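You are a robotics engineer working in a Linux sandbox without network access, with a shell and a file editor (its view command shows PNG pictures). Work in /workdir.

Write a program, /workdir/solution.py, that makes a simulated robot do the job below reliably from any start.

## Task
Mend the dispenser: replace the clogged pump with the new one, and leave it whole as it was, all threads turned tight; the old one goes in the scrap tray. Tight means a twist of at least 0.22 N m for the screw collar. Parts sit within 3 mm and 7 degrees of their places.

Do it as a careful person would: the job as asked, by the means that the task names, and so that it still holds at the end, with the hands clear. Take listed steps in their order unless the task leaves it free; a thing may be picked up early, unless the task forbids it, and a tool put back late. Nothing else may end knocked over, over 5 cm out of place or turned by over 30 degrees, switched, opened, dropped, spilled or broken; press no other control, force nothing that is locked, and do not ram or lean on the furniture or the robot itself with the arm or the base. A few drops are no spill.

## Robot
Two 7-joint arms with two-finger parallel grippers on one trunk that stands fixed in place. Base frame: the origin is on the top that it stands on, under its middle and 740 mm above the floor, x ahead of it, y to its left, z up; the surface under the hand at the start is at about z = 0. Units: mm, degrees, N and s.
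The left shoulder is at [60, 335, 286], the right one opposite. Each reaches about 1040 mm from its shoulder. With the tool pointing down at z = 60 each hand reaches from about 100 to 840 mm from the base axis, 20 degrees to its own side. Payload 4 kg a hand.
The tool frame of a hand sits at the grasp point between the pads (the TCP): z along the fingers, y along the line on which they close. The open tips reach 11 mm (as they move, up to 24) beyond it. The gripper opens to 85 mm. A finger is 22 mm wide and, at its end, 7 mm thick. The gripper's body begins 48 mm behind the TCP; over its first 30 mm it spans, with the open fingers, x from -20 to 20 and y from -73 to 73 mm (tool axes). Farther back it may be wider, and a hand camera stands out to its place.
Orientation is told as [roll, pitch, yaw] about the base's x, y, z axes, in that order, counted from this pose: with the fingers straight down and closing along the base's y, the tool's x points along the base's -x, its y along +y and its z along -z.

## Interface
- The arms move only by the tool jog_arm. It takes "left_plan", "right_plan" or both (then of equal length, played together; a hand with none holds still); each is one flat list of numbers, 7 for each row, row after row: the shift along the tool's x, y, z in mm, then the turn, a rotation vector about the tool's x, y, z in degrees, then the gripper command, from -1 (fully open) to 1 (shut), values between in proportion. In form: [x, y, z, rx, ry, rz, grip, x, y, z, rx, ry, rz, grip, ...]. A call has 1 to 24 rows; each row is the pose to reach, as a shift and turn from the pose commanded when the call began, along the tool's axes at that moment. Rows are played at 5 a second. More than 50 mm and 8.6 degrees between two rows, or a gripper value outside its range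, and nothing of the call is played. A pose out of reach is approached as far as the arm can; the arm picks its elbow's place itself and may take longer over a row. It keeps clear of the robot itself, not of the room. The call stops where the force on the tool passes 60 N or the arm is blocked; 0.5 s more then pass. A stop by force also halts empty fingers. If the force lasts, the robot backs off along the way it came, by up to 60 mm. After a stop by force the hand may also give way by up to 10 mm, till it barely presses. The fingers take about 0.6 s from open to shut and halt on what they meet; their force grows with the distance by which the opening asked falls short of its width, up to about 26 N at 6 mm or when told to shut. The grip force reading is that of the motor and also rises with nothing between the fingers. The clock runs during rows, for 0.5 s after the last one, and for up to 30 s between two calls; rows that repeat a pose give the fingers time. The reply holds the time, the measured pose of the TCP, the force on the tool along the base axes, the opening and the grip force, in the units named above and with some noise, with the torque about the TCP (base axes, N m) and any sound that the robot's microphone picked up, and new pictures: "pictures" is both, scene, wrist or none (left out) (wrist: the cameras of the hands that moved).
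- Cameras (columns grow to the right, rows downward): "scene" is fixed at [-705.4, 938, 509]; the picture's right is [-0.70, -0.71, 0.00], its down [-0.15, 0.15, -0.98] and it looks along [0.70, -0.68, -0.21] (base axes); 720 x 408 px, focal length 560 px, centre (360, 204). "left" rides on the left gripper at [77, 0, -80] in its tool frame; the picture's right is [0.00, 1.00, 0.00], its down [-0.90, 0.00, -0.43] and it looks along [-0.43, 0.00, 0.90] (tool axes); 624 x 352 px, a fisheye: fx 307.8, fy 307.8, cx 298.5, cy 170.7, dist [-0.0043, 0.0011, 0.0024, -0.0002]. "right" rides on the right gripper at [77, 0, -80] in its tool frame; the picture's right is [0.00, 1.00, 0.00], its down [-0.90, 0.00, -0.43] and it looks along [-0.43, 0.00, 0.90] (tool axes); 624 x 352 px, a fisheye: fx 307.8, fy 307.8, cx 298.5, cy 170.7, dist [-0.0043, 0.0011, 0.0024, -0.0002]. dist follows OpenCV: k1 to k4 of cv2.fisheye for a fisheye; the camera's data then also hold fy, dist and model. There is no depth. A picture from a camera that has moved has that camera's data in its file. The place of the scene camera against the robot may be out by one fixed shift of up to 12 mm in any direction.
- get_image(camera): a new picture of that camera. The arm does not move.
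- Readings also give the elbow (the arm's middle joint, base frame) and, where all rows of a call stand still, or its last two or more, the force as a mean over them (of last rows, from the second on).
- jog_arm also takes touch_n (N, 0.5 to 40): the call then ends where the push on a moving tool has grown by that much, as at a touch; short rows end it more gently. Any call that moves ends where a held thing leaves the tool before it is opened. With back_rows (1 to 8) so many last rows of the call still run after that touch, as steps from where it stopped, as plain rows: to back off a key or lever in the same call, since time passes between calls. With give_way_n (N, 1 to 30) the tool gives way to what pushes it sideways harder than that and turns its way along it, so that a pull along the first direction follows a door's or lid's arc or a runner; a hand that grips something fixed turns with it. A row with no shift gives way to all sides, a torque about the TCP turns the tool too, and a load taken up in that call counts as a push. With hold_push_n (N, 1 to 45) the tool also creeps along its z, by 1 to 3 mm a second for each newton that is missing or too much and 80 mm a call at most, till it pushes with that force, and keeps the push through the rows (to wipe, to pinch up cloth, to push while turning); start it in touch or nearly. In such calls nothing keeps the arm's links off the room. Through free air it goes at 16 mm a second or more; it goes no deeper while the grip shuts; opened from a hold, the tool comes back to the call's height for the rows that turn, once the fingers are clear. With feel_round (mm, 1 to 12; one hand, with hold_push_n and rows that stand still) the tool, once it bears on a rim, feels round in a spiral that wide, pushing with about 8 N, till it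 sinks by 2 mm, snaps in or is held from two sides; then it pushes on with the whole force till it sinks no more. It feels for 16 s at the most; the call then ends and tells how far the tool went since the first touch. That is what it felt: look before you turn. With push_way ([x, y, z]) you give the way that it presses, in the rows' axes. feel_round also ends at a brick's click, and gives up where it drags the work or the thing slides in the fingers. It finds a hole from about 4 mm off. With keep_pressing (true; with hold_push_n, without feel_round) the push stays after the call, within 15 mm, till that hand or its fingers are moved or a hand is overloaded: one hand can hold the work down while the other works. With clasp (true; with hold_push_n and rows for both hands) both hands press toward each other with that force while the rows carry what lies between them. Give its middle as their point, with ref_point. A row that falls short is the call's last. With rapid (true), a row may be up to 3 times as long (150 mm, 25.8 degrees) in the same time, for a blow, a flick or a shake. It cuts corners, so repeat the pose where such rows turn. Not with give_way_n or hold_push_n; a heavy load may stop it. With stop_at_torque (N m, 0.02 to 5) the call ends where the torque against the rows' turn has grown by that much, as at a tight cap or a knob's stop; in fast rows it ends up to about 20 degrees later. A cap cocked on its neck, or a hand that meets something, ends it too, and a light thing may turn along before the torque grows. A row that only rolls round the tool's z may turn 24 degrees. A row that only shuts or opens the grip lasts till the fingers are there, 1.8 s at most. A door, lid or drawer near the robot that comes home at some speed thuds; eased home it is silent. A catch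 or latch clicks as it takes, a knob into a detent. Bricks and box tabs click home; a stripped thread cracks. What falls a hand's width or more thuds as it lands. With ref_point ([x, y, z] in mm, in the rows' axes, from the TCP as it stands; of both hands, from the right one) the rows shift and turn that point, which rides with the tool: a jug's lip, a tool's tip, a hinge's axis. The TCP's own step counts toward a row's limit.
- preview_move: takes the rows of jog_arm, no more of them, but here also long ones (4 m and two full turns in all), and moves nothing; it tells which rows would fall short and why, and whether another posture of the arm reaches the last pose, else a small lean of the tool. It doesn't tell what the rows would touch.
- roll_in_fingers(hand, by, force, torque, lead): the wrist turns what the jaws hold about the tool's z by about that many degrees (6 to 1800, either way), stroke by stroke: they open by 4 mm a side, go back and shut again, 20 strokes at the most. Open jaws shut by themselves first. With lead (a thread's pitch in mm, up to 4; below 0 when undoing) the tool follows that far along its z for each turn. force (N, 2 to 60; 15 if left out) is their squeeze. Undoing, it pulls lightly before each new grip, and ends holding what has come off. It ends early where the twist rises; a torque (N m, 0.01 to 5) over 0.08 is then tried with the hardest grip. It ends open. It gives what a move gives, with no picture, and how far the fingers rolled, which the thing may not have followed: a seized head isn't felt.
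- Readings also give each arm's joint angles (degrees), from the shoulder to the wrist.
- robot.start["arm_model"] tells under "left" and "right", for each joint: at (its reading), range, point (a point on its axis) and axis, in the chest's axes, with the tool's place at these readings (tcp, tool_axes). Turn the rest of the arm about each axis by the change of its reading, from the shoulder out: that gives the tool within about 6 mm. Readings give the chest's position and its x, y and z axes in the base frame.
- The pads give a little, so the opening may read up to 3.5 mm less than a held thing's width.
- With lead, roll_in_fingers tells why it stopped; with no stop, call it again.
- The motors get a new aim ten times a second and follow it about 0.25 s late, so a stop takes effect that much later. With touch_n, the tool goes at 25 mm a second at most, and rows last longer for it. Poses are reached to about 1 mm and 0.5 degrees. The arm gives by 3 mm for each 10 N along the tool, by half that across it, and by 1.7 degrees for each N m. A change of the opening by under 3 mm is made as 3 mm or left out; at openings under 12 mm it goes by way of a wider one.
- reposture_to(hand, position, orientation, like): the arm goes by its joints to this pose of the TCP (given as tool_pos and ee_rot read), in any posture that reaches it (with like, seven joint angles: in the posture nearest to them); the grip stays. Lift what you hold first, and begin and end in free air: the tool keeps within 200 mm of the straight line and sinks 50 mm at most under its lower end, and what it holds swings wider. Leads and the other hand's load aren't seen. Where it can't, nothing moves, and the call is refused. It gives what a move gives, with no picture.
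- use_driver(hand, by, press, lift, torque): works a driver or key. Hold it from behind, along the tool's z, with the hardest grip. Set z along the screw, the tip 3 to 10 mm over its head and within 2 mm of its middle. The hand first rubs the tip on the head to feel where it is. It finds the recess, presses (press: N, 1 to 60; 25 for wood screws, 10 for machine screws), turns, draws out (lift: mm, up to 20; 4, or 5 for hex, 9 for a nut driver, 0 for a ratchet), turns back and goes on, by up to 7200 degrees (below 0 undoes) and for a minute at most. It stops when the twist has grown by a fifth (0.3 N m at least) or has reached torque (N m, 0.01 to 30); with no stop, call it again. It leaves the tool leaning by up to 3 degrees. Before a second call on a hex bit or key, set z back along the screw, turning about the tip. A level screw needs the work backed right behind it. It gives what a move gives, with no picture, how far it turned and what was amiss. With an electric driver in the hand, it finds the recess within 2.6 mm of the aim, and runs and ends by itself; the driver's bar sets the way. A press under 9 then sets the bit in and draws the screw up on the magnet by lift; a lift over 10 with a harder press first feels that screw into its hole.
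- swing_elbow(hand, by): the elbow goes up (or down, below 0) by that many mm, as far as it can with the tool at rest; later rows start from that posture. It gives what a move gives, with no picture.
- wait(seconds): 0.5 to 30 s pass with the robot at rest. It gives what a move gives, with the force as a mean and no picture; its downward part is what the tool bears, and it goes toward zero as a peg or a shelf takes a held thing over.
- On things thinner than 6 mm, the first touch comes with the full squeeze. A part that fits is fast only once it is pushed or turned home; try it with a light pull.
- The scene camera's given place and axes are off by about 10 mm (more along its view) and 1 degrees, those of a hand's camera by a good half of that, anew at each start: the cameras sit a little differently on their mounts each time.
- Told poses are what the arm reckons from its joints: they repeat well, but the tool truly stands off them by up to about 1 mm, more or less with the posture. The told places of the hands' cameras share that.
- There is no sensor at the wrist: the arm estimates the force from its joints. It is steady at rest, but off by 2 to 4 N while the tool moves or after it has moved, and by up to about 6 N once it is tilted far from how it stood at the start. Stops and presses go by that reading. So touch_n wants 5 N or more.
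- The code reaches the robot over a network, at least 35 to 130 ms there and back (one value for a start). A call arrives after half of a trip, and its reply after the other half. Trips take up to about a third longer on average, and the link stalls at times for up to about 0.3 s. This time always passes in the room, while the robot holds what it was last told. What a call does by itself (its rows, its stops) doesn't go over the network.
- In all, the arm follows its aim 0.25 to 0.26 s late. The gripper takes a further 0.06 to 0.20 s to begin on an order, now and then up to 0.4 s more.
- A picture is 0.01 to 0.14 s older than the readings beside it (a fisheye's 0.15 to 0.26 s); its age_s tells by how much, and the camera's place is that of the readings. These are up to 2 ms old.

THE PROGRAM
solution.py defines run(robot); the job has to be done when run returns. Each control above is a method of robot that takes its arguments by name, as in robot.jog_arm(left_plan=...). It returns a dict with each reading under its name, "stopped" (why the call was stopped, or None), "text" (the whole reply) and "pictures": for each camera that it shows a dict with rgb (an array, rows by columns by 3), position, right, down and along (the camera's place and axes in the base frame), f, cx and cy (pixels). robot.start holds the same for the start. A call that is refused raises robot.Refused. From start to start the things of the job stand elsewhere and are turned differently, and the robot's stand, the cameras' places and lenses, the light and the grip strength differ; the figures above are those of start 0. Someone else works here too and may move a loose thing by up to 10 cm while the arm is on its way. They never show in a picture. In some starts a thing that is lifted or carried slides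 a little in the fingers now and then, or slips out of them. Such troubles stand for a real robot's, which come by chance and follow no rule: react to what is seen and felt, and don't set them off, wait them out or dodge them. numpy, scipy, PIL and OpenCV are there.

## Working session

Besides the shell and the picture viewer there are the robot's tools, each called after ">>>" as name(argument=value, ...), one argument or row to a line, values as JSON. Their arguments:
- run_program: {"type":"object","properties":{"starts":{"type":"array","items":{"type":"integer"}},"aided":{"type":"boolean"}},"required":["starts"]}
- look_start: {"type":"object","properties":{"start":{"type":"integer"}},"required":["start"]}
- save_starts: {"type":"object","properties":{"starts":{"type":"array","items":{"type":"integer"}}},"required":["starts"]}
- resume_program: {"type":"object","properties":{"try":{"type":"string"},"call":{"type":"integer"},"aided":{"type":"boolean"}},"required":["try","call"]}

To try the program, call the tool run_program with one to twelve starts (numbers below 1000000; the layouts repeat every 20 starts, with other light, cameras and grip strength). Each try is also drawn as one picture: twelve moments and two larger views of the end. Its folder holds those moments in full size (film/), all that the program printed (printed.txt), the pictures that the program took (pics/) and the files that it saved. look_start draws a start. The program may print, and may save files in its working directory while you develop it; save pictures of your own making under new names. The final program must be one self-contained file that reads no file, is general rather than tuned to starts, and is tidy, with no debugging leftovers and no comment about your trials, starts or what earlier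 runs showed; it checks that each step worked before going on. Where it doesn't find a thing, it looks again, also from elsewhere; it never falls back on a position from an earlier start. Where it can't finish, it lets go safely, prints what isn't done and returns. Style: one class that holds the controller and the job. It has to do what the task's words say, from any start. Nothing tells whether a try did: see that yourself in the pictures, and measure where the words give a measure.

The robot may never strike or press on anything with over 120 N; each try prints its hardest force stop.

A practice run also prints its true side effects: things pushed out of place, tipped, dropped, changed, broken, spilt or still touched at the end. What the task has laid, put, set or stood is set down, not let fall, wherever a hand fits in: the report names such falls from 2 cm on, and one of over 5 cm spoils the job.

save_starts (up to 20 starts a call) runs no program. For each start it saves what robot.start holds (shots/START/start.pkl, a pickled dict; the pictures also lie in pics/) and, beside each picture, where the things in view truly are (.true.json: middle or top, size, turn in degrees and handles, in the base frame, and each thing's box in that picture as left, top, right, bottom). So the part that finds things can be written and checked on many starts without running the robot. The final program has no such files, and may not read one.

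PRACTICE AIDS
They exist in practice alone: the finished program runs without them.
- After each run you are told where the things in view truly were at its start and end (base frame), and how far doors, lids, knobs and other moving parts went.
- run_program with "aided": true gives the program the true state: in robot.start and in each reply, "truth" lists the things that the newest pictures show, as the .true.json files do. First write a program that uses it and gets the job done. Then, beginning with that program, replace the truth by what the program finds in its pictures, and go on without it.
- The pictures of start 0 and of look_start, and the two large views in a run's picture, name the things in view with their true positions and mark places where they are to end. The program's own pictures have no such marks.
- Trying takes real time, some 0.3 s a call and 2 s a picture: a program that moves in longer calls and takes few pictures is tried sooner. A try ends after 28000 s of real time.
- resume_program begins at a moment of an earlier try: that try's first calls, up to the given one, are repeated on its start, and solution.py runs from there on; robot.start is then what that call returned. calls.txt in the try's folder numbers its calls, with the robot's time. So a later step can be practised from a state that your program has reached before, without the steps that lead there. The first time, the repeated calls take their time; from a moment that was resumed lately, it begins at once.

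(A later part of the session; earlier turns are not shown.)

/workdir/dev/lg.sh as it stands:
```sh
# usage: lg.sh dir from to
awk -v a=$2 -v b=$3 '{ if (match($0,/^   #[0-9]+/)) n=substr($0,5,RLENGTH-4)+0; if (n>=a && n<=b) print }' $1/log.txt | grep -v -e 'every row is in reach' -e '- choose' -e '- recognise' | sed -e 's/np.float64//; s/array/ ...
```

```bash
cd /workdir; sh dev/lg.sh runs/015_start8 112 367 170 | grep -v "fit_part" | sed 's/q \[.*\] //' 
```

```text
 #112 pic v014
 #114 232.8 [154.6,104.9,259.0] [0.1,-0.1,-130.1] F [0.2,0.0,0.2] Tz -0.23 gap 64.0 0.1 
 #115 235.8 [154.4,108.8,259.6] [0.2,-0.1,150.2] F [0.8,-1.0,-0.2] Tz 0.02 gap 64.0 0.1 
 #117 pic v015
 - find ['clogged pump'] -> [153.3 107. 148.4 -0. -0. 191. ] cpu 1.8
 #119 239.1 [154.5,108.5,259.6] [0.2,-0.1,150.2] F [0.4,-1.0,-0.4] Tz 0.0 gap 34.1 0.0 
 #120 240.8 [227.2,119.8,259.3] [-0.2,-0.2,-169.6] F [-1.4,-1.0,0.4] Tz -0.07 gap 34.1 0.0 
 #121 244.0 [226.0,120.0,259.4] [-0.4,-84.9,-169.5] F [0.6,-0.5,-2.2] Tz -0.26 gap 34.1 0.2 
 #122 245.0 [226.5,119.7,200.6] [-0.9,-85.0,-169.0] F [1.4,-1.5,-0.7] Tz -0.21 gap 34.1 0.0 
 #123 248.2 {'touch_n': 7} [166.6,109.7,196.2] [-0.9,-84.8,-169.1] F [1.6,-2.1,-2.2] Tz -0.6 gap 34.1 0.1 
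 - reach_round ['clogged pump',([167.4,109.5,195.6,0. ,-85. ,190. ])] -> True
 #124 249.6 [166.7,109.6,196.2] [-0.4,-84.8,-169.5] F [1.4,-2.6,-2.5] Tz -0.59 gap 11.7 43.8 
 - close_on ['clogged pump',12] -> True hold [-46.4 0. -17.9 9.9 84.7 9.9]
 #125 preview left hand would fall short: row 7,8,9 (row 7: joint 6 at its end (1 is at the shoulder); short by 68.0 mm and 277.0 degrees; another posture of the arm reac
 #126 preview left hand would fall short: row 6,7,8 (row 6: the arm would meet the robot's body; short by 71.0 mm and 45.0 degrees; another posture of the arm reaches the
 #128 252.5 [167.2,110.0,337.2] [-0.9,-84.7,-168.9] F [-0.1,-0.7,-4.3] Tz -0.49 gap 11.7 43.5 
 #129 255.7 [166.7,109.4,338.2] [0.3,0.2,-169.5] F [0.4,-0.7,-1.2] Tz -0.23 gap 11.7 44.3 
 #130 260.6 [62.6,-199.5,337.6] [0.3,-0.1,-180.0] F [0.4,0.6,-0.5] Tz -0.1 gap 11.7 43.9 
 #131 261.9 [64.5,-199.8,299.0] [0.1,-0.3,-179.9] F [-0.1,-0.8,1.9] Tz -0.1 gap 11.7 43.6 
 #133 pic v016
 - spot_tray [] -> None cpu 0.5
 #134 267.1 [64.6,-198.8,72.9] [-0.2,0.0,179.7] F [-1.0,-1.4,0.7] Tz -0.11 gap 11.7 43.8 
 #135 269.1 {'touch_n': 5} [65.3,-199.4,46.5] [-0.2,0.0,179.8] F [0.0,-1.9,0.9] Tz 0.07 gap 11.7 43.9 
 #136 271.3 {'touch_n': 5} [64.8,-199.5,39.1] [-0.2,0.0,179.8] F [0.4,-1.2,1.2] Tz -0.04 gap 11.7 44.1 row 8 TOUCH
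 #137 272.5 [64.8,-199.5,39.0] [-0.2,0.0,179.8] F [0.4,-1.2,0.6] Tz -0.04 gap 29.9 0.1 
 #138 273.9 [64.8,-199.1,89.0] [-0.1,0.0,179.8] F [0.3,-1.6,-1.0] Tz -0.17 gap 29.9 0.1 
 - lay_down [([ 64.7,-200. ,38.8,0. ,0. ,180. ]),18] -> True
 #139 275.2 [64.8,-199.1,88.8] [-0.2,0.0,179.8] F [0.3,-1.7,-1.0] Tz -0.17 gap 60.1 0.0 
 #141 277.1 [65.6,-199.0,298.7] [-0.1,0.0,179.9] F [-0.3,-1.8,0.0] Tz -0.06 gap 60.1 0.1 
 #142 278.3 [142.6,-199.3,298.0] [-0.2,-0.1,179.8] F [-0.9,-1.8,-0.1] Tz -0.24 gap 60.1 0.0 
 #144 pic v017
 #146 282.0 [140.8,-199.5,298.3] [0.1,0.0,-119.9] F [-0.8,-0.5,-0.4] Tz -0.08 gap 60.1 0.1 
 #147 283.4 [141.9,-199.2,165.1] [0.0,0.0,-120.0] F [0.5,-1.5,0.0] Tz -0.14 gap 60.3 0.0 
 #149 pic v018
 - find ['clogged pump'] -> [ 110.3 -198.8 18.7 7.8 84.4 -172.3]
== insert_new_pump [] call 149 t 284.4
 #151 286.1 [141.9,-198.5,279.1] [0.1,-0.1,-120.0] F [0.0,-1.7,-1.3] Tz -0.18 gap 60.1 0.1 
 #152 290.4 [195.8,304.8,279.2] [0.0,0.0,-129.9] F [-0.2,-1.6,-0.5] Tz -0.13 gap 60.1 0.0 
 #153 291.2 [195.0,305.5,257.1] [-0.1,-0.1,-129.9] F [-0.6,-1.9,1.1] Tz -0.06 gap 60.1 0.0 
 #155 pic v019
 #157 295.4 [194.6,306.3,258.2] [0.2,0.0,149.7] F [-0.6,-1.6,-0.5] Tz -0.34 gap 60.1 0.1 
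 #159 pic v020
 - find ['new pump'] -> [193.8 305.9 141.2 -0. 0. 0.3]
 #161 298.8 [193.4,307.1,258.2] [-0.2,0.4,149.9] F [-0.4,-1.3,-0.1] Tz -0.26 gap 34.1 0.2 
 #162 300.4 [193.2,305.8,258.0] [-0.2,0.4,179.9] F [-0.4,-2.7,-0.9] Tz -0.06 gap 34.1 0.1 
 #163 301.2 [193.3,306.2,239.5] [-0.1,-0.2,-179.6] F [-1.2,-1.6,0.2] Tz -0.08 gap 34.3 0.1 
 #164 303.4 {'touch_n': 7} [193.9,306.1,204.5] [-0.2,-0.2,179.8] F [-1.0,-1.8,0.4] Tz 0.04 gap 34.1 0.1 
 - reach_round ['new pump',([193.8,305.9,204.2,0. ,0. ,180. ])] -> True
 #165 304.7 [194.0,306.0,204.4] [-0.1,-0.1,179.8] F [-0.4,-1.4,0.7] Tz 0.02 gap 12.0 43.5 
 - close_on ['new pump',12] -> True hold [ 0.1 0. -63.2 -0.1 -0.1 -179.5]
 #166 307.3 [192.8,306.4,352.8] [-0.1,-0.1,179.8] F [0.4,-1.5,-0.8] Tz -0.19 gap 12.0 43.7 
 #167 310.7 [154.2,105.0,351.6] [0.1,0.0,179.8] F [-0.8,-1.5,0.0] Tz -0.15 gap 12.0 43.4 
 #168 311.5 [154.3,105.5,351.6] [0.2,0.0,179.9] F [-0.8,-1.3,0.2] Tz -0.11 gap 12.0 44.2 
 #169 314.9 {'touch_n': 6} [154.3,106.3,296.8] [0.2,0.0,179.9] F [-0.4,-1.2,0.8] Tz -0.07 gap 12.0 43.8 
 #170 319.3 {'touch_n': 6} [154.4,106.4,222.6] [0.1,0.0,179.8] F [-1.0,-1.4,0.4] Tz 0.16 gap 12.0 43.6 
 #171 322.1 {'touch_n': 5} [154.3,106.7,211.6] [0.2,0.0,179.8] F [-0.3,-2.2,2.0] Tz 0.01 gap 12.0 44.0 row 11 TOUCH
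 #172 323.4 [154.3,106.7,211.6] [0.2,0.0,179.8] F [-0.3,-2.2,1.7] Tz 0.0 gap 30.4 0.0 
 #173 324.9 [154.2,106.7,262.0] [-0.1,0.0,179.9] F [-0.4,-2.1,-0.6] Tz -0.23 gap 30.4 0.0 
 #174 326.3 [154.2,106.7,261.9] [-0.1,0.0,179.9] F [-0.3,-2.1,-0.5] Tz -0.23 gap 60.3 0.2 
 #176 328.6 [154.5,105.6,261.3] [0.1,0.0,-130.0] F [0.0,-1.7,-0.4] Tz -0.13 gap 60.3 0.0 
 #177 329.3 [154.3,106.3,257.2] [0.0,0.0,-130.1] F [-0.2,-1.6,1.2] Tz -0.02 gap 60.3 0.0 
 #179 pic v021
 #181 331.4 [154.3,106.6,260.7] [0.2,0.0,-130.1] F [0.6,-1.9,0.1] Tz -0.25 gap 60.3 0.1 
 #182 334.4 [156.5,109.5,260.5] [-0.2,-0.2,150.0] F [0.2,-1.8,0.5] Tz 0.01 gap 60.3 0.1 
 #184 pic v022
 - find ['new pump'] -> [154.8 107.1 148.4 -0.3 -0.1 -3.2]
 - seated ['new pump'] -> True
== screw_on_collar [] call 184 t 335.4
 #186 337.8 [390.1,167.0,261.4] [-0.2,0.1,-179.7] F [-0.8,-2.4,-0.8] Tz -0.2 gap 60.3 0.2 
 #187 338.9 [390.6,165.4,178.9] [-0.3,0.1,-179.8] F [1.0,-1.4,0.3] Tz -0.15 gap 60.3 0.2 
 #189 pic v023
 #191 341.6 [388.7,166.2,67.3] [0.1,-0.1,-179.9] F [-0.1,-3.0,1.0] Tz -0.03 gap 60.3 0.1 
 #193 pic v024
 - find ['screw collar'] -> [389.2 165.7 -0.2 -0. -0. 1.8]
 #195 344.3 [388.8,166.2,67.7] [0.1,0.0,-179.9] F [-0.1,-3.6,1.0] Tz -0.05 gap 68.4 0.1 
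 #196 345.1 [388.8,165.7,63.9] [0.1,0.0,-179.9] F [-0.3,-0.9,0.4] Tz 0.0 gap 68.4 0.1 
 #197 347.1 {'touch_n': 7} [388.8,166.0,29.6] [0.1,0.0,-179.9] F [0.8,-1.5,1.3] Tz 0.07 gap 68.4 0.1 
 #199 pic v025
 - reach_round ['screw collar',([389.2,165.7,29.3,0. ,0. ,180. ])] -> True
 #200 350.1 [388.9,165.8,29.7] [0.1,0.1,-179.9] F [0.8,-1.6,0.7] Tz -0.04 gap 46.0 43.4 
 - close_on ['screw collar',46.5] -> True hold [ -0.4 0. -29.4 0.1 0.1 -177.9]
 #201 353.9 [388.8,165.8,265.1] [0.1,0.1,-179.9] F [-1.0,-1.4,-1.8] Tz -0.19 gap 46.0 43.7 
 #202 357.9 [153.4,107.7,264.3] [0.1,0.1,-179.9] F [0.8,-0.8,1.0] Tz -0.19 gap 46.0 43.5 
 #203 358.9 [154.8,107.5,257.2] [0.1,0.0,-179.9] F [-0.8,-1.3,1.2] Tz -0.02 gap 46.0 43.7 
 #204 359.8 [154.8,107.5,257.2] [0.1,0.1,-179.9] F [-0.8,-1.4,1.2] Tz -0.03 gap 46.0 43.6 
 #205 360.5 [154.2,106.5,257.3] [-0.1,0.0,179.8] F [-1.1,-2.4,0.8] Tz -0.17 gap 46.0 43.6 
 #206 361.3 [154.2,106.5,257.4] [-0.1,0.0,179.8] F [-1.1,-2.4,0.8] Tz -0.18 gap 46.0 44.1 
 #207 364.3 {'touch_n': 5} [154.5,106.7,242.0] [-0.1,0.0,179.8] F [-0.4,-2.3,-0.3] Tz 0.01 gap 46.0 44.0 
 #208 368.9 {'touch_n': 6} [154.2,107.3,183.3] [-0.2,0.0,179.8] F [-1.4,-1.4,0.3] Tz 0.01 gap 46.0 43.6 
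 #209 371.4 {'touch_n': 5} [153.7,106.1,173.9] [0.1,0.2,179.9] F [-0.7,-2.5,2.2] Tz 0.1 gap 45.5 42.1 row 10 TOUCH
 #210 372.8 [154.4,107.3,173.9] [0.1,0.2,179.9] F [-0.2,-3.1,0.1] Tz 0.02 gap 64.5 0.1 
 #211 374.1 [154.4,108.8,223.8] [0.0,-0.2,179.9] F [-0.1,-1.5,-1.1] Tz -0.23 gap 64.5 0.0 
 #213 375.0 [154.9,109.7,257.5] [0.1,-0.2,179.9] F [0.2,-2.4,-0.6] Tz -0.3 gap 64.5 0.0 
 #214 377.2 [154.7,106.3,256.8] [-0.2,0.0,-129.8] F [-0.3,-1.6,0.7] Tz -0.05 gap 64.5 0.0 
 #216 pic v026
 #218 381.5 [153.3,106.7,256.3] [-0.2,-0.1,150.0] F [-0.9,-0.8,0.6] Tz -0.18 gap 64.5 0.1 
 #220 pic v027
 - find ['screw collar'] -> [153.3 106.7 144.5 -0. -0.1 -1.4]
 #221 383.8 [153.3,106.7,256.3] [-0.2,-0.1,150.1] F [-0.9,-0.8,0.5] Tz -0.18 gap 58.5 0.1 
 #222 385.4 [153.3,106.8,256.0] [-0.1,-0.1,179.9] F [-1.0,-2.3,1.1] Tz -0.05 gap 58.5 0.1 
 #223 386.4 [152.9,106.9,198.5] [-0.2,-0.2,179.7] F [-1.1,-1.6,0.7] Tz -0.05 gap 58.5 0.1 
 #224 387.1 [153.4,106.8,198.4] [-0.1,-0.1,179.7] F [-0.7,-1.0,0.5] Tz -0.07 gap 58.5 0.0 
 #225 392.2 {'touch_n': 5} [154.0,105.9,172.8] [-0.1,-0.1,-179.8] F [-0.6,-1.0,1.4] Tz -0.05 gap 58.5 0.1 row 22 TOUCH
 #226 393.0 [152.8,107.3,174.0] [0.4,0.0,-179.8] F [0.2,-0.2,0.5] Tz -0.13 gap 58.5 0.1 
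 #227 394.4 [153.1,106.4,174.2] [0.5,0.2,179.9] F [-0.1,-2.7,-0.2] Tz -0.11 gap 45.5 43.4 
 #228 400.6 {'stop_at_torque': 0.3} [154.0,106.7,172.9] [0.1,-0.1,61.9] F [0.2,-0.9,0.2] Tz -0.15 gap 45.5 43.1 
 #229 401.7 [153.1,106.9,172.9] [0.1,-0.1,61.9] F [0.1,-1.5,0.6] Tz -0.11 gap 58.5 0.0 
 #230 405.7 [153.4,106.9,173.3] [0.2,0.1,179.9] F [-0.7,-1.8,0.8] Tz -0.13 gap 58.5 0.1 
 #231 407.4 [153.4,106.3,173.7] [0.4,0.2,180.0] F [0.9,-3.8,0.0] Tz -0.11 gap 45.5 42.9 
 #232 414.4 {'stop_at_torque': 0.3} [153.9,106.5,172.6] [0.2,-0.1,62.0] F [0.5,-1.9,-0.3] Tz 0.03 gap 45.5 42.9 
 #233 415.6 [153.5,107.2,173.0] [0.1,-0.1,62.0] F [-0.3,-1.1,-0.6] Tz -0.16 gap 58.8 0.0 
 #234 419.5 [153.5,106.8,174.5] [0.3,0.1,179.9] F [-0.5,-0.8,-0.4] Tz -0.14 gap 58.8 0.1 
 #235 420.9 [153.9,106.2,174.3] [0.0,0.0,179.9] F [1.0,-4.1,0.4] Tz -0.11 gap 46.0 43.3 
 #236 426.8 {'stop_at_torque': 0.3} [153.8,106.6,173.0] [-0.2,0.0,61.9] F [1.1,-4.8,1.0] Tz 0.01 gap 46.0 43.3 
 #237 428.0 [153.6,107.3,172.8] [-0.2,0.0,61.9] F [-0.4,-1.9,0.9] Tz 0.0 gap 58.0 0.1 
 #238 431.9 [152.7,107.0,173.4] [-0.2,-0.1,-179.8] F [-0.4,-0.9,1.0] Tz -0.05 gap 58.0 0.0 
 #239 433.3 [153.3,106.4,173.8] [-0.1,0.0,-179.9] F [0.0,-3.5,1.4] Tz -0.06 gap 46.3 43.7 
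 #240 440.7 {'stop_at_torque': 0.3} [153.6,106.6,172.6] [-0.4,-0.2,62.1] F [2.0,-1.7,1.4] Tz -0.1 gap 46.0 43.7 
 #241 442.8 [153.6,106.5,173.6] [-0.4,-0.2,62.1] F [-0.1,-1.3,-0.1] Tz -0.22 gap 58.0 0.1 
 #242 446.8 [154.0,106.8,173.7] [0.2,0.2,-180.0] F [-0.4,-0.8,0.1] Tz 0.0 gap 58.0 0.1 
 #243 448.6 [154.3,106.3,174.1] [0.1,0.3,-179.9] F [-1.2,-3.7,0.5] Tz 0.0 gap 46.3 43.3 
 #244 454.4 {'stop_at_torque': 0.3} [153.5,105.8,173.0] [-0.1,0.1,61.7] F [1.0,-2.7,0.9] Tz -0.07 gap 45.5 41.5 
 #245 455.6 [153.5,107.0,173.0] [-0.1,0.1,61.7] F [0.5,-1.3,0.0] Tz -0.2 gap 58.5 0.1 
 #246 459.6 [153.4,106.8,173.3] [0.0,-0.1,180.0] F [-0.2,-0.7,-0.6] Tz -0.04 gap 58.5 0.0 
 #247 460.9 [153.5,106.0,173.9] [0.1,0.0,179.9] F [0.2,-3.9,-0.1] Tz -0.06 gap 46.0 43.8 
 #248 467.5 {'stop_at_torque': 0.3} [153.8,106.5,172.8] [-0.1,0.2,61.9] F [0.5,-3.9,0.1] Tz -0.11 gap 46.0 43.6 
 #249 468.7 [153.5,107.2,173.5] [0.3,-0.2,61.9] F [-0.7,-2.2,0.7] Tz -0.18 gap 58.8 0.1 
 #250 472.7 [153.2,107.0,173.6] [-0.3,0.1,179.9] F [-0.1,-0.2,1.3] Tz -0.11 gap 58.8 0.0 
 #251 474.1 [153.5,106.4,174.0] [-0.2,0.2,179.9] F [0.6,-2.3,0.7] Tz -0.13 gap 46.0 43.2 
 #252 475.7 {'stop_at_torque': 0.3} [153.5,105.5,173.5] [-0.3,0.3,160.2] F [-1.4,0.0,1.1] Tz -0.08 gap 46.0 43.5 row 6 (left hand): the torque g
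 #253 476.9 [153.5,105.5,173.4] [-0.3,0.3,160.2] F [-1.1,0.1,1.0] Tz 0.0 gap 58.0 0.0 
 #254 478.1 [153.3,106.8,173.4] [0.0,-0.2,-179.9] F [0.1,-1.8,1.8] Tz -0.1 gap 58.0 0.0 
 #255 479.4 [153.2,105.4,173.7] [0.1,-0.1,180.0] F [0.0,-3.7,3.0] Tz -0.03 gap 46.0 43.2 
 #256 480.2 [152.6,106.4,173.9] [0.1,-0.1,179.1] F [-1.0,-4.9,3.3] Tz 0.0 gap 46.0 44.0 
 #257 481.0 [152.9,106.2,173.8] [0.2,0.1,177.8] F [-0.2,-3.6,2.5] Tz 0.29 gap 46.0 43.2 
 #258 481.8 [153.1,106.3,173.7] [0.3,0.0,176.4] F [0.3,-4.0,3.7] Tz 0.3 gap 46.0 43.2 
 #259 482.6 [153.3,106.2,173.9] [0.1,0.0,174.8] F [-0.3,-2.3,1.8] Tz 0.13 gap 45.5 41.9 
 #260 483.3 [153.3,106.2,173.8] [0.2,0.0,173.2] F [0.0,-3.7,2.7] Tz -0.05 gap 45.5 41.3 
 #261 484.1 [153.2,106.4,173.9] [0.1,0.0,171.3] F [-0.4,-4.4,-0.1] Tz -0.09 gap 45.2 40.8 
 #262 484.9 [153.4,106.3,173.8] [0.2,0.0,170.3] F [-0.2,-4.6,1.0] Tz 0.01 gap 45.2 39.9 
 #263 485.7 [153.5,106.2,173.9] [0.0,-0.1,169.1] F [-0.9,-4.8,0.0] Tz 0.16 gap 44.7 39.4 
 #264 486.4 [153.7,106.2,173.8] [0.1,-0.1,168.1] F [-1.3,-4.3,2.8] Tz 0.42 gap 44.7 39.4 
 #265 487.8 [153.3,107.0,173.1] [0.1,-0.1,166.5] F [-0.1,-2.1,-0.4] Tz -0.12 gap 58.0 0.1 
 - nip_up [([153.3,106.7,173.2,0. ,0. ,180. ])] -> 0.54
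 #266 488.8 [153.4,106.9,173.0] [0.1,-0.1,166.5] F [-0.1,-2.0,-0.4] Tz -0.12 gap 60.8 0.1 
 #268 490.1 [152.9,107.4,256.8] [0.2,0.0,166.6] F [-0.9,-1.0,0.1] Tz -0.27 gap 60.8 0.0 
 #269 492.6 [153.1,106.9,256.6] [0.0,0.0,-129.8] F [-0.4,-2.1,0.2] Tz -0.21 gap 60.8 0.1 
 #271 pic v028
 #273 496.9 [153.2,106.6,257.2] [-0.4,-0.1,150.1] F [0.2,-0.6,0.4] Tz 0.11 gap 60.8 0.0 
 #275 pic v029
 - find ['screw collar'] -> [153.3 106.6 136.5 -0. -0.1 -1.3]
 - seated ['screw collar'] -> True
== refit ['stroke sleeve'] call 275 t 498.0
 #277 501.2 [154.8,107.2,257.7] [0.0,-0.1,-129.9] F [-0.2,-1.3,1.6] Tz -0.05 gap 60.8 0.0 
 #279 pic v030
 #281 503.2 [154.6,107.0,260.7] [0.0,-0.1,-129.8] F [0.9,-0.4,-0.6] Tz -0.15 gap 60.8 0.0 
 #282 506.2 [156.3,108.7,260.9] [0.0,-0.1,149.9] F [-1.2,-1.5,0.8] Tz -0.05 gap 60.8 0.1 
 #284 pic v031
 - find ['new pump'] -> [154.5 106.7 148.5 -0.3 -0.1 -0.3]
 #286 509.3 [149.0,-45.8,261.0] [-0.2,0.0,-179.8] F [0.1,-1.3,0.3] Tz -0.06 gap 60.8 0.0 
 #287 510.4 [149.1,-44.8,179.1] [0.0,-0.1,-180.0] F [-0.6,-0.9,1.9] Tz 0.05 gap 60.8 0.1 
 #289 pic v032
 #291 513.2 [149.8,-45.2,66.6] [0.0,0.0,-180.0] F [-0.6,-1.2,0.7] Tz -0.12 gap 60.8 0.0 
 #293 pic v033
 - find ['stroke sleeve'] -> [148.7 -44.8 -1.9 0. -0.5 181.2]
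 - seated ['stroke sleeve'] -> False
 #295 515.9 [149.9,-45.3,66.9] [0.1,0.0,-180.0] F [-0.6,-1.2,0.7] Tz -0.11 gap 42.9 0.1 
 #296 516.7 [148.2,-44.7,60.2] [0.0,-0.1,-180.0] F [-0.7,-2.1,2.3] Tz -0.11 gap 42.9 0.0 
 #297 518.9 {'touch_n': 7} [148.6,-45.0,25.4] [0.0,0.0,-180.0] F [-0.2,-1.5,1.3] Tz 0.1 gap 42.9 0.3 
 #299 pic v034
 - reach_round ['stroke sleeve',([148.7,-44.8,25.1,0. ,0. ,180. ])] -> True
 #300 521.5 [148.7,-45.0,25.3] [0.1,0.0,-180.0] F [-0.2,-1.5,1.4] Tz 0.1 gap 20.8 43.8 
 - close_on ['stroke sleeve',21] -> True hold [ -0.4 0. -25.7 -0.1 -0.5 -0.9]
 #301 525.2 [148.8,-44.8,261.4] [0.1,0.0,-179.9] F [-1.3,-2.5,-0.7] Tz -0.25 gap 20.8 44.3 
 #302 528.0 [154.1,106.7,260.6] [0.1,0.0,-179.9] F [-0.7,-1.9,0.7] Tz -0.19 gap 20.8 44.1 
 #303 529.0 [154.4,106.4,253.6] [0.1,0.0,-179.9] F [-0.9,-1.4,3.0] Tz -0.03 gap 20.8 43.8 
 #304 529.8 [154.4,106.5,253.6] [0.1,0.0,-179.9] F [-1.0,-1.4,3.1] Tz -0.05 gap 20.8 43.7 
 #305 530.5 [154.4,106.5,253.6] [0.1,0.0,-179.9] F [-0.9,-1.3,3.0] Tz -0.04 gap 20.8 43.7 
 #306 531.3 [154.3,107.5,253.5] [0.1,0.0,179.6] F [-1.2,-1.0,1.1] Tz -0.07 gap 20.8 43.8 
 #307 533.9 {'touch_n': 5} [153.7,106.6,244.3] [0.0,0.0,179.5] F [-2.0,-1.3,1.9] Tz 0.01 gap 20.8 43.5 row 10 TOUCH
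 #308 535.5 {'hold_push_n': 8} [154.3,106.7,238.2] [0.1,-0.1,179.5] F [-2.0,-1.5,2.9] Tz -0.1 gap 20.8 44.1 
 #309 538.9 {'touch_n': 6} [153.9,107.0,199.4] [0.1,-0.1,-179.9] F [-1.7,-3.4,2.7] Tz 0.11 gap 20.8 43.6 
 #310 542.1 {'touch_n': 7} [154.1,107.0,188.0] [0.0,-0.1,-180.0] F [-0.6,-0.9,2.6] Tz 0.15 gap 20.8 43.9 row 13 TOUCH
 #311 543.2 [153.8,107.6,188.0] [-0.1,0.4,-180.0] F [0.9,-1.6,1.6] Tz 0.12 gap 38.7 0.1 
 #312 544.6 [153.7,107.9,238.5] [-0.1,0.4,-179.9] F [-0.4,-1.6,-1.0] Tz -0.28 gap 38.7 0.1 
 #313 545.8 [153.6,107.9,238.4] [-0.2,0.9,-179.9] F [-0.8,-1.8,0.2] Tz -0.28 gap 59.5 0.1 
 #315 546.7 [153.4,108.2,257.0] [-0.1,0.9,-179.9] F [-0.7,-1.5,-0.4] Tz -0.16 gap 59.5 0.1 
 #316 549.0 [154.4,107.2,256.9] [0.0,0.2,-129.6] F [0.3,-0.9,1.4] Tz -0.01 gap 59.5 0.1 
 #318 pic v035
 #320 553.2 [154.2,106.6,256.8] [-0.3,0.0,150.1] F [0.3,-1.6,1.7] Tz -0.27 gap 59.5 0.1 
 #322 pic v036
 - find ['stroke sleeve'] -> [154.4 107.3 162.4 -0.1 -0.6 188.8]
 - seated ['stroke sleeve'] -> True
== refit ['pump head'] call 322 t 554.3
 #324 557.5 [154.5,107.0,257.2] [0.1,0.1,-130.0] F [0.3,-1.2,0.6] Tz -0.17 gap 59.5 0.1 
 #326 pic v037
 #328 559.5 [154.5,107.1,259.5] [0.2,0.1,-130.0] F [-0.7,-0.5,-0.3] Tz -0.27 gap 59.5 0.0 
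 #329 562.5 [155.9,108.5,259.9] [-0.2,0.0,150.1] F [-0.4,-0.9,-0.4] Tz 0.01 gap 59.5 0.0 
 #331 pic v038
 - find ['new pump'] -> [154.6 106.8 148. -0.3 -0.1 6.1]
 #333 565.9 [315.1,210.2,260.2] [0.0,0.0,-179.9] F [-1.9,-2.0,0.9] Tz -0.08 gap 59.5 0.0 
 #334 566.8 [315.3,209.7,192.2] [-0.1,0.0,-180.0] F [-0.4,-2.3,0.9] Tz 0.04 gap 59.5 0.0 
 #336 pic v039
 #338 569.5 [315.5,210.2,80.3] [-0.1,0.0,-180.0] F [0.1,-0.8,1.0] Tz 0.05 gap 59.5 0.0 
 #340 pic v040
 - find ['pump head'] -> [ 315.9 210.3 -0.1 0.3 0.4 -180.8]
 - seated ['pump head'] -> False
 #342 572.0 [315.8,210.1,80.4] [0.0,0.1,180.0] F [0.0,-0.5,1.1] Tz 0.06 gap 53.6 0.0 
 #343 572.8 [316.3,210.1,68.3] [-0.1,0.1,179.1] F [-1.0,-1.4,1.7] Tz 0.08 gap 53.6 0.0 
 #344 574.8 {'touch_n': 7} [315.8,210.4,33.8] [0.0,0.1,179.1] F [-0.3,-1.4,2.5] Tz 0.08 gap 53.6 0.1 
 #346 pic v041
 - reach_round ['pump head',([315.9,210.3,33.4,0. ,0. ,179.2])] -> True
 #347 577.3 [315.8,210.5,34.0] [0.0,0.1,179.1] F [-0.4,-1.3,2.8] Tz 0.06 gap 31.7 43.8 
 - close_on ['pump head',32] -> True hold [ 0.3 0. -34.1 0.2 0.2 0.1]
 #348 581.1 [315.8,211.2,269.3] [0.0,0.1,179.1] F [-0.3,-0.4,-0.6] Tz -0.15 gap 31.7 44.1 
 #349 584.3 [154.7,107.2,269.2] [0.0,-0.2,179.6] F [1.0,-0.3,1.2] Tz -0.21 gap 31.7 43.5 
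 #350 585.3 [154.9,106.8,262.3] [0.2,0.2,180.0] F [0.4,-0.8,1.4] Tz -0.12 gap 31.7 43.8 
 #351 587.9 {'touch_n': 5} [155.0,106.5,252.8] [0.1,0.0,180.0] F [-1.0,0.1,1.8] Tz -0.14 gap 31.7 44.6 row 10 TOUCH
 #352 589.4 {'hold_push_n': 8} [155.0,106.6,246.7] [0.1,0.0,180.0] F [-0.8,-0.6,2.7] Tz -0.04 gap 31.7 43.7 
 #353 592.3 {'touch_n': 7} [155.0,106.7,236.9] [0.1,0.0,180.0] F [-1.4,-0.8,2.0] Tz -0.05 gap 31.7 44.0 row 12 TOUCH
 #354 593.5 [155.0,106.7,236.8] [0.1,0.0,180.0] F [-1.2,-0.8,1.1] Tz -0.05 gap 49.9 0.1 
 #355 594.9 [155.6,107.6,287.0] [0.2,0.1,-179.9] F [0.2,-1.2,-0.1] Tz -0.21 gap 49.9 0.0 
 #356 596.1 [155.1,107.4,286.7] [0.1,0.0,-180.0] F [-0.1,-1.3,0.6] Tz -0.18 gap 60.1 0.1 
 #358 598.4 [154.2,106.5,286.3] [-0.1,0.1,-130.3] F [-1.5,-1.0,1.5] Tz -0.03 gap 60.1 0.1 
 #359 599.1 [154.7,106.3,269.8] [-0.2,0.1,-130.3] F [-0.4,0.2,1.8] Tz 0.03 gap 60.1 0.1 
 #361 pic v042
 #363 603.4 [154.7,107.3,271.1] [0.0,0.1,149.7] F [-0.2,-1.1,0.7] Tz -0.18 gap 60.1 0.0 
 #365 pic v043
 - find ['pump head'] -> [ 154.5 107. 203.1 0.4 -0.3 -179.8]
 - seated ['pump head'] -> True
== withdraw [] call 365 t 604.5
 #366 606.2 [154.4,107.1,419.8] [0.1,0.3,149.9] F [0.6,-0.3,0.3] Tz -0.26 gap 60.1 0.1 
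 #367 607.8 [199.5,230.6,420.3] [0.1,0.0,-179.9] F [-0.4,-0.8,0.8] Tz -0.19 gap 60.1 0.1 
```

```bash
cd /workdir && sh dev/lg.sh runs/015_start0 128 140 420;  sh dev/lg.sh runs/015_start9 64 88 200
```

```text
 #128 preview left hand would fall short: row 4,5 (row 4: the arm would meet the other arm; short by 17.0 mm and 1.0 degrees; another posture of the arm reaches the last pose)
!! scrap_old_pump the hand has no way to get there
== scrap_old_pump [] call 128 t 247.8
 #129 preview left hand would fall short: row 7,8,9 (row 7: joint 6 at its end (1 is at the shoulder); short by 67.0 mm and 276.0 degrees; another posture of the arm reaches the last pose)
 #130 preview left hand would fall short: row 6,7,8 (row 6: the arm would meet the robot's body; short by 71.0 mm and 46.0 degrees; another posture of the arm reaches the last pose)
 #131 preview left hand would fall short: row 4,5 (row 4: the arm would meet the other arm; short by 17.0 mm and 1.0 degrees; another posture of the arm reaches the last pose)
!! scrap_old_pump the hand has no way to get there
== scrap_old_pump [] call 131 t 247.8
 #132 preview left hand would fall short: row 7,8,9 (row 7: joint 6 at its end (1 is at the shoulder); short by 67.0 mm and 276.0 degrees; another posture of the arm reaches the last pose)
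 #133 preview left hand would fall short: row 6,7,8 (row 6: the arm would meet the robot's body; short by 71.0 mm and 46.0 degrees; another posture of the arm reaches the last pose)
 #134 preview left hand would fall short: row 4,5 (row 4: the arm would meet the other arm; short by 17.0 mm and 1.0 degrees; another posture of the arm reaches the last pose)
!! scrap_old_pump the hand has no way to get there
== scrap_old_pump [] call 134 t 247.8
 #135 preview left hand would fall short: row 7,8,9 (row 7: joint 6 at its end (1 is at the shoulder); short by 67.0 mm and 276.0 degrees; another posture of the arm reaches the last pose)
 #136 preview left hand would fall short: row 6,7,8 (row 6: the arm would meet the robot's body; short by 71.0 mm and 46.0 degrees; another posture of the arm reaches the last pose)
 #137 preview left hand would fall short: row 4,5 (row 4: the arm would meet the other arm; short by 17.0 mm and 1.0 degrees; another posture of the arm reaches the last pose)
!! scrap_old_pump the hand has no way to get there
== scrap_old_pump [] call 137 t 247.8
 #138 preview left hand would fall short: row 7,8,9 (row 7: joint 6 at its end (1 is at the shoulder); short by 67.0 mm and 276.0 degrees; another posture of the arm reaches the last pose)
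 #139 preview left hand would fall short: row 6,7,8 (row 6: the arm would meet the robot's body; short by 71.0 mm and 46.0 degrees; another posture of the arm reaches the last pose)
 #140 preview left hand would fall short: row 4,5 (row 4: the arm would meet the other arm; short by 17.0 mm and 1.0 degrees; another posture of the arm reaches the last pose)
!! scrap_old_pump the hand has no way to get there
== withdraw [] call 140 t 247.8
 #64 92.1 {'touch_n': 7} [154.4,106.3,189.4] [0.1,0.1,179.9] F [-0.4,0.3,1.2] Tz 0.16 gap 43.2 0.0 q [-40,-10,-95,129,-13,50,-46] 
 - reach_round ['stroke sleeve',([154. ,105.9,189.5,0. ,0. ,180. ])] -> True
 #65 93.5 [154.4,106.1,189.4] [0.1,0.1,179.9] F [-0.6,0.3,1.3] Tz 0.12 gap 20.9 26.7 q [-40,-10,-95,129,-13,50,-46] 
 - close_on ['stroke sleeve',21] -> True hold [ 0.4 0. -26.9 -0.1 -0.1 8.2]
 #66 94.8 [154.6,105.8,197.1] [0.1,0.1,179.9] F [-0.8,0.5,-0.1] Tz -0.05 gap 20.9 26.8 q [-37,-8,-92,128,-11,52,-48] 
 #68 96.8 [154.6,105.9,261.9] [0.1,0.1,179.9] F [-0.8,-0.1,-0.4] Tz -0.06 gap 20.9 26.8 q [-10,-13,-62,119,-12,67,-46] 
 #69 99.7 [150.5,-45.2,261.3] [0.0,0.1,179.9] F [-0.5,1.4,0.0] Tz -0.07 gap 20.9 27.3 q [-57,-26,-108,98,-26,74,-45] 
 #70 101.1 [150.8,-45.2,192.9] [0.0,0.0,179.9] F [0.0,0.4,0.7] Tz 0.07 gap 0.0 21.6 q [-61,-31,-113,106,-31,64,-40] row 5 (left hand): the held thing left the tool; the commanded pose is now the ['hea
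!! take_off the stroke sleeve slipped out of the fingers
 #71 102.4 [150.5,-45.1,193.4] [0.0,0.0,179.9] F [-0.2,0.5,0.7] Tz 0.11 gap 18.0 0.1 q [-61,-31,-113,106,-31,64,-40] 
== take_off ['stroke sleeve'] call 71 t 102.4
 #72 103.8 [150.5,-45.1,193.3] [0.0,0.0,179.9] F [-0.3,0.3,0.6] Tz 0.11 gap 60.8 0.0 q [-61,-31,-113,106,-31,64,-40] 
 #74 104.8 [150.6,-45.2,179.7] [0.0,0.0,179.9] F [-1.2,1.2,2.0] Tz 0.03 gap 60.8 0.1 q [-62,-32,-114,107,-33,62,-39] 
 #76 pic v012
 - fit_part ['stroke sleeve',([150.4,-45.2,0. ,0. ,0. ,0. ])] -> (([162.9,-44.6,-0.2,0. ,0. ,1. ]),(0.05204730563693576))
 - fit_part ['stroke sleeve',([154.3,105.9,163. ,0. ,0. ,179.9])] -> (([154.4,97.3,161.9,0. ,-0. ,184.8]),(0.31659900225125825))
 - fit_part ['stroke sleeve',([154.3,105.9,182.3,0. ,0. ,179.9])] -> (([154. ,102.4,182. ,-0. ,0. ,180. ]),(0.16766917187234628))
 - fit_part ['stroke sleeve',([154.3,105.9,201.7,0. ,0. ,179.9])] -> (([154.3,105.9,201.7,0. ,0. ,179.9]),(0.0))
 - fit_part ['stroke sleeve',([154.3,105.9,221. ,0. ,0. ,179.9])] -> (([154.3,105.9,221. ,0. ,0. ,179.9]),(0.0))
 - fit_part ['stroke sleeve',([ -10.,-265.,-0.,0.,0.,0.])] -> (([ -3.2,-260.5,-1. ,0. ,-0. ,-0.9]),(0.3811088138156467))
 - fit_part ['stroke sleeve',([ 12.5,-52.5,-0. ,0. ,0. ,0. ])] -> (([ 13.1,-50.5,-1.1,0. ,0. ,2. ]),(0.625))
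 - fit_part ['stroke sleeve',([ 262.5,-267.5,-0. ,0. ,0. ,0. ])] -> (([ 261.7,-260.3,-0.3,-0. ,-0. ,-1.1]),(0.3945700905539773))
 - fit_part ['stroke sleeve',([ -17.5,-265. ,10.5,0. ,90. ,0. ])] -> (([ -13.5,-263. ,9.8,0.6,89.2,-6.3]),(0.48329120212131077))
 - fit_part ['stroke sleeve',([ -7.5,-275. ,10.5,0. ,90. ,90. ])] -> (([ -4.4,-268.2,10.6,-0.3,88.7,92.9]),(0.5423485084816262))
 - fit_part ['stroke sleeve',([ 2.5,-265. ,10.5,0. ,90. ,180. ])] -> (([ 5.8,-265.4,10. ,0.6,91.2,173.8]),(0.5036014627527308))
 #78 108.7 [151.0,-44.8,382.9] [0.2,0.1,180.0] F [-2.2,0.7,-0.9] Tz -0.25 gap 60.8 0.1 q [-56,-21,-105,80,-20,93,-51] 
 #79 110.2 [12.1,-50.6,383.0] [0.1,0.3,179.9] F [-0.3,0.0,0.2] Tz -0.08 gap 60.8 0.0 q [-34,-21,-103,80,-21,93,-71] 
 #81 pic v013
 - fit_part ['stroke sleeve',([ 13.1,-50.5,-1.1,0. ,0. ,2. ])] -> (([ 16.9,-50.6,0.8,0. ,0. ,-1.1]),(0.375))
 - fit_part ['stroke sleeve',([154.3,105.9,163. ,0. ,0. ,179.9])] -> (([154.4,97.3,161.9,0. ,-0. ,184.8]),(0.0))
 - fit_part ['stroke sleeve',([154.3,105.9,182.3,0. ,0. ,179.9])] -> (([154. ,102.4,182. ,-0. ,0. ,180. ]),(0.0))
 - fit_part ['stroke sleeve',([154.3,105.9,201.7,0. ,0. ,179.9])] -> (([154.3,105.9,201.7,0. ,0. ,179.9]),(0.0))
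 - fit_part ['stroke sleeve',([154.3,105.9,221. ,0. ,0. ,179.9])] -> (([154.3,105.9,221. ,0. ,0. ,179.9]),(0.0))
 - fit_part ['stroke sleeve',([ 15. ,-52.5,-0. ,0. ,0. ,0. ])] -> (([ 17. ,-50.8,1. ,0. ,0. ,-3.2]),(0.40172523260116577))
 - fit_part ['stroke sleeve',([ 262.5,-267.5,-0. ,0. ,0. ,0. ])] -> (([ 261.7,-260.3,-0.3,-0. ,-0. ,-1.1]),(0.0))
 - fit_part ['stroke sleeve',([ -7.5,-265. ,-0. ,0. ,0. ,0. ])] -> (([ -1.4,-260.8,0.1,0. ,-0. ,-2.9]),(0.3249782085418701))
 - fit_part ['stroke sleeve',([ 10. ,-60. ,10.5,0. ,90. ,45. ])] -> (([ 8.7,-56.1,10.2,0.6,90.7,38.1]),(0.5))
 - fit_part ['stroke sleeve',([ 250. ,-267.5,10.5,0. ,90. ,0. ])] -> (([ 252.4,-265.3,9.7,-0. ,89.5,0. ]),(0.0))
 - fit_part ['stroke sleeve',([ 260. ,-277.5,10.5,0. ,90. ,90. ])] -> (([ 262. ,-269.6,10.1,0.1,89.9,88.8]),(0.0))
 #84 pic v014
 - fit_part ['stroke sleeve',([ 13.1,-50.5,-1.1,0. ,0. ,2. ])] -> (([ 16.9,-50.6,-1.2,0. ,0. ,2.6]),(0.6811105728149414))
 - fit_part ['stroke sleeve',([154.3,105.9,163. ,0. ,0. ,179.9])] -> (([154.3,105.9,163. ,0. ,0. ,179.9]),(0.0))
 - fit_part ['stroke sleeve',([154.3,105.9,182.3,0. ,0. ,179.9])] -> (([154.3,105.9,182.3,0. ,0. ,179.9]),(0.0))
 - fit_part ['stroke sleeve',([154.3,105.9,201.7,0. ,0. ,179.9])] -> (([154.3,105.9,201.7,0. ,0. ,179.9]),(0.0))
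 - fit_part ['stroke sleeve',([154.3,105.9,221. ,0. ,0. ,179.9])] -> (([154.3,105.9,221. ,0. ,0. ,179.9]),(0.0))
 - fit_part ['stroke sleeve',([ 17.5,-52.5,-0. ,0. ,0. ,0. ])] -> (([ 17.1,-50.6,-0. ,-0. ,-0. ,0.9]),(0.6787158489227295))
 - fit_part ['stroke sleeve',([ 7.5,-257.5,-0. ,0. ,0. ,0. ])] -> (([ 10. ,-253.1,-0.1,0. ,0. ,1.2]),(0.4))
 - fit_part ['stroke sleeve',([-32.5,-32.5,-0. ,0. ,0. ,0. ])] -> (([-31.6,-34.2,-0.2,-0. ,-0. ,3.1]),(0.4805755138397217))
 - fit_part ['stroke sleeve',([ 10. ,-60. ,10.5,0. ,90. ,45. ])] -> (([ 8.3,-55.1,10.5,0.8,89. ,36.6]),(0.5791378435881241))
 - fit_part ['stroke sleeve',([ 0. ,-257.5,10.5,0. ,90. ,0. ])] -> (([ -0.4,-255.5,10.4,-0. ,90.4,0.1]),(0.49969595954531715))
 - fit_part ['stroke sleeve',([ 10. ,-267.5,10.5,0. ,90. ,90. ])] -> (([ 9.9,-262.5,10.4,-0.2,89.5,92.7]),(0.5238095238095238))
 #86 115.2 [16.5,-50.9,383.1] [0.0,0.0,179.9] F [-1.7,0.2,0.4] Tz -0.13 gap 60.8 0.0 q [-35,-21,-103,80,-21,93,-70] 
 #88 pic v015
 - fit_part ['stroke sleeve',([ 16.9,-50.6,-1.2,0. ,0. ,2.6])] -> (([ 16.7,-50.5,-1.3,0. ,-0. ,1.2]),(0.6772118091583252))
 - fit_part ['stroke sleeve',([154.3,105.9,163. ,0. ,0. ,179.9])] -> (([152.7,103.8,162.9,-0. ,0. ,179.9]),(0.0))
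 - fit_part ['stroke sleeve',([154.3,105.9,182.3,0. ,0. ,179.9])] -> (([154.3,105.9,182.3,0. ,0. ,179.9]),(0.0))
 - fit_part ['stroke sleeve',([154.3,105.9,201.7,0. ,0. ,179.9])] -> (([154.3,105.9,201.7,0. ,0. ,179.9]),(0.0))
 - fit_part ['stroke sleeve',([154.3,105.9,221. ,0. ,0. ,179.9])] -> (([154.3,105.9,221. ,0. ,0. ,179.9]),(0.0))
 - fit_part ['stroke sleeve',([ 7.5,-257.5,-0. ,0. ,0. ,0. ])] -> (([ 9.7,-252.7,-0.1,0. ,0. ,2.3]),(0.40117506980895995))
 - fit_part ['stroke sleeve',([ 17.5,-52.5,-0. ,0. ,0. ,0. ])] -> (([ 16.9,-50.6,-0.1,-0. ,-0. ,0.9]),(0.6748524188995362))
 - fit_part ['stroke sleeve',([-32.5,-32.5,-0. ,0. ,0. ,0. ])] -> (([-32. ,-34.4,-0.3,-0. ,-0. ,-0.2]),(0.45))
 - fit_part ['stroke sleeve',([ 0. ,-257.5,10.5,0. ,90. ,0. ])] -> (([ -1.4,-255.8,10.4,0.1,91. ,-1.2]),(0.4579598108927409))
 - fit_part ['stroke sleeve',([ 10. ,-267.5,10.5,0. ,90. ,90. ])] -> (([ 9.2,-262.3,10.5,-0.2,89.1,91.9]),(0.4821587517147973))
 - fit_part ['stroke sleeve',([ 20. ,-257.5,10.5,0. ,90. ,180. ])] -> (([ 19.5,-255.3,10.5,-0.1,90. ,181.2]),(0.49231297629220144))
 - find ['stroke sleeve'] -> [ 16.7 -50.5 -1.3 0. -0. 1.2] cpu 2.6
== take_off ['screw collar'] call 88 t 116.3
```

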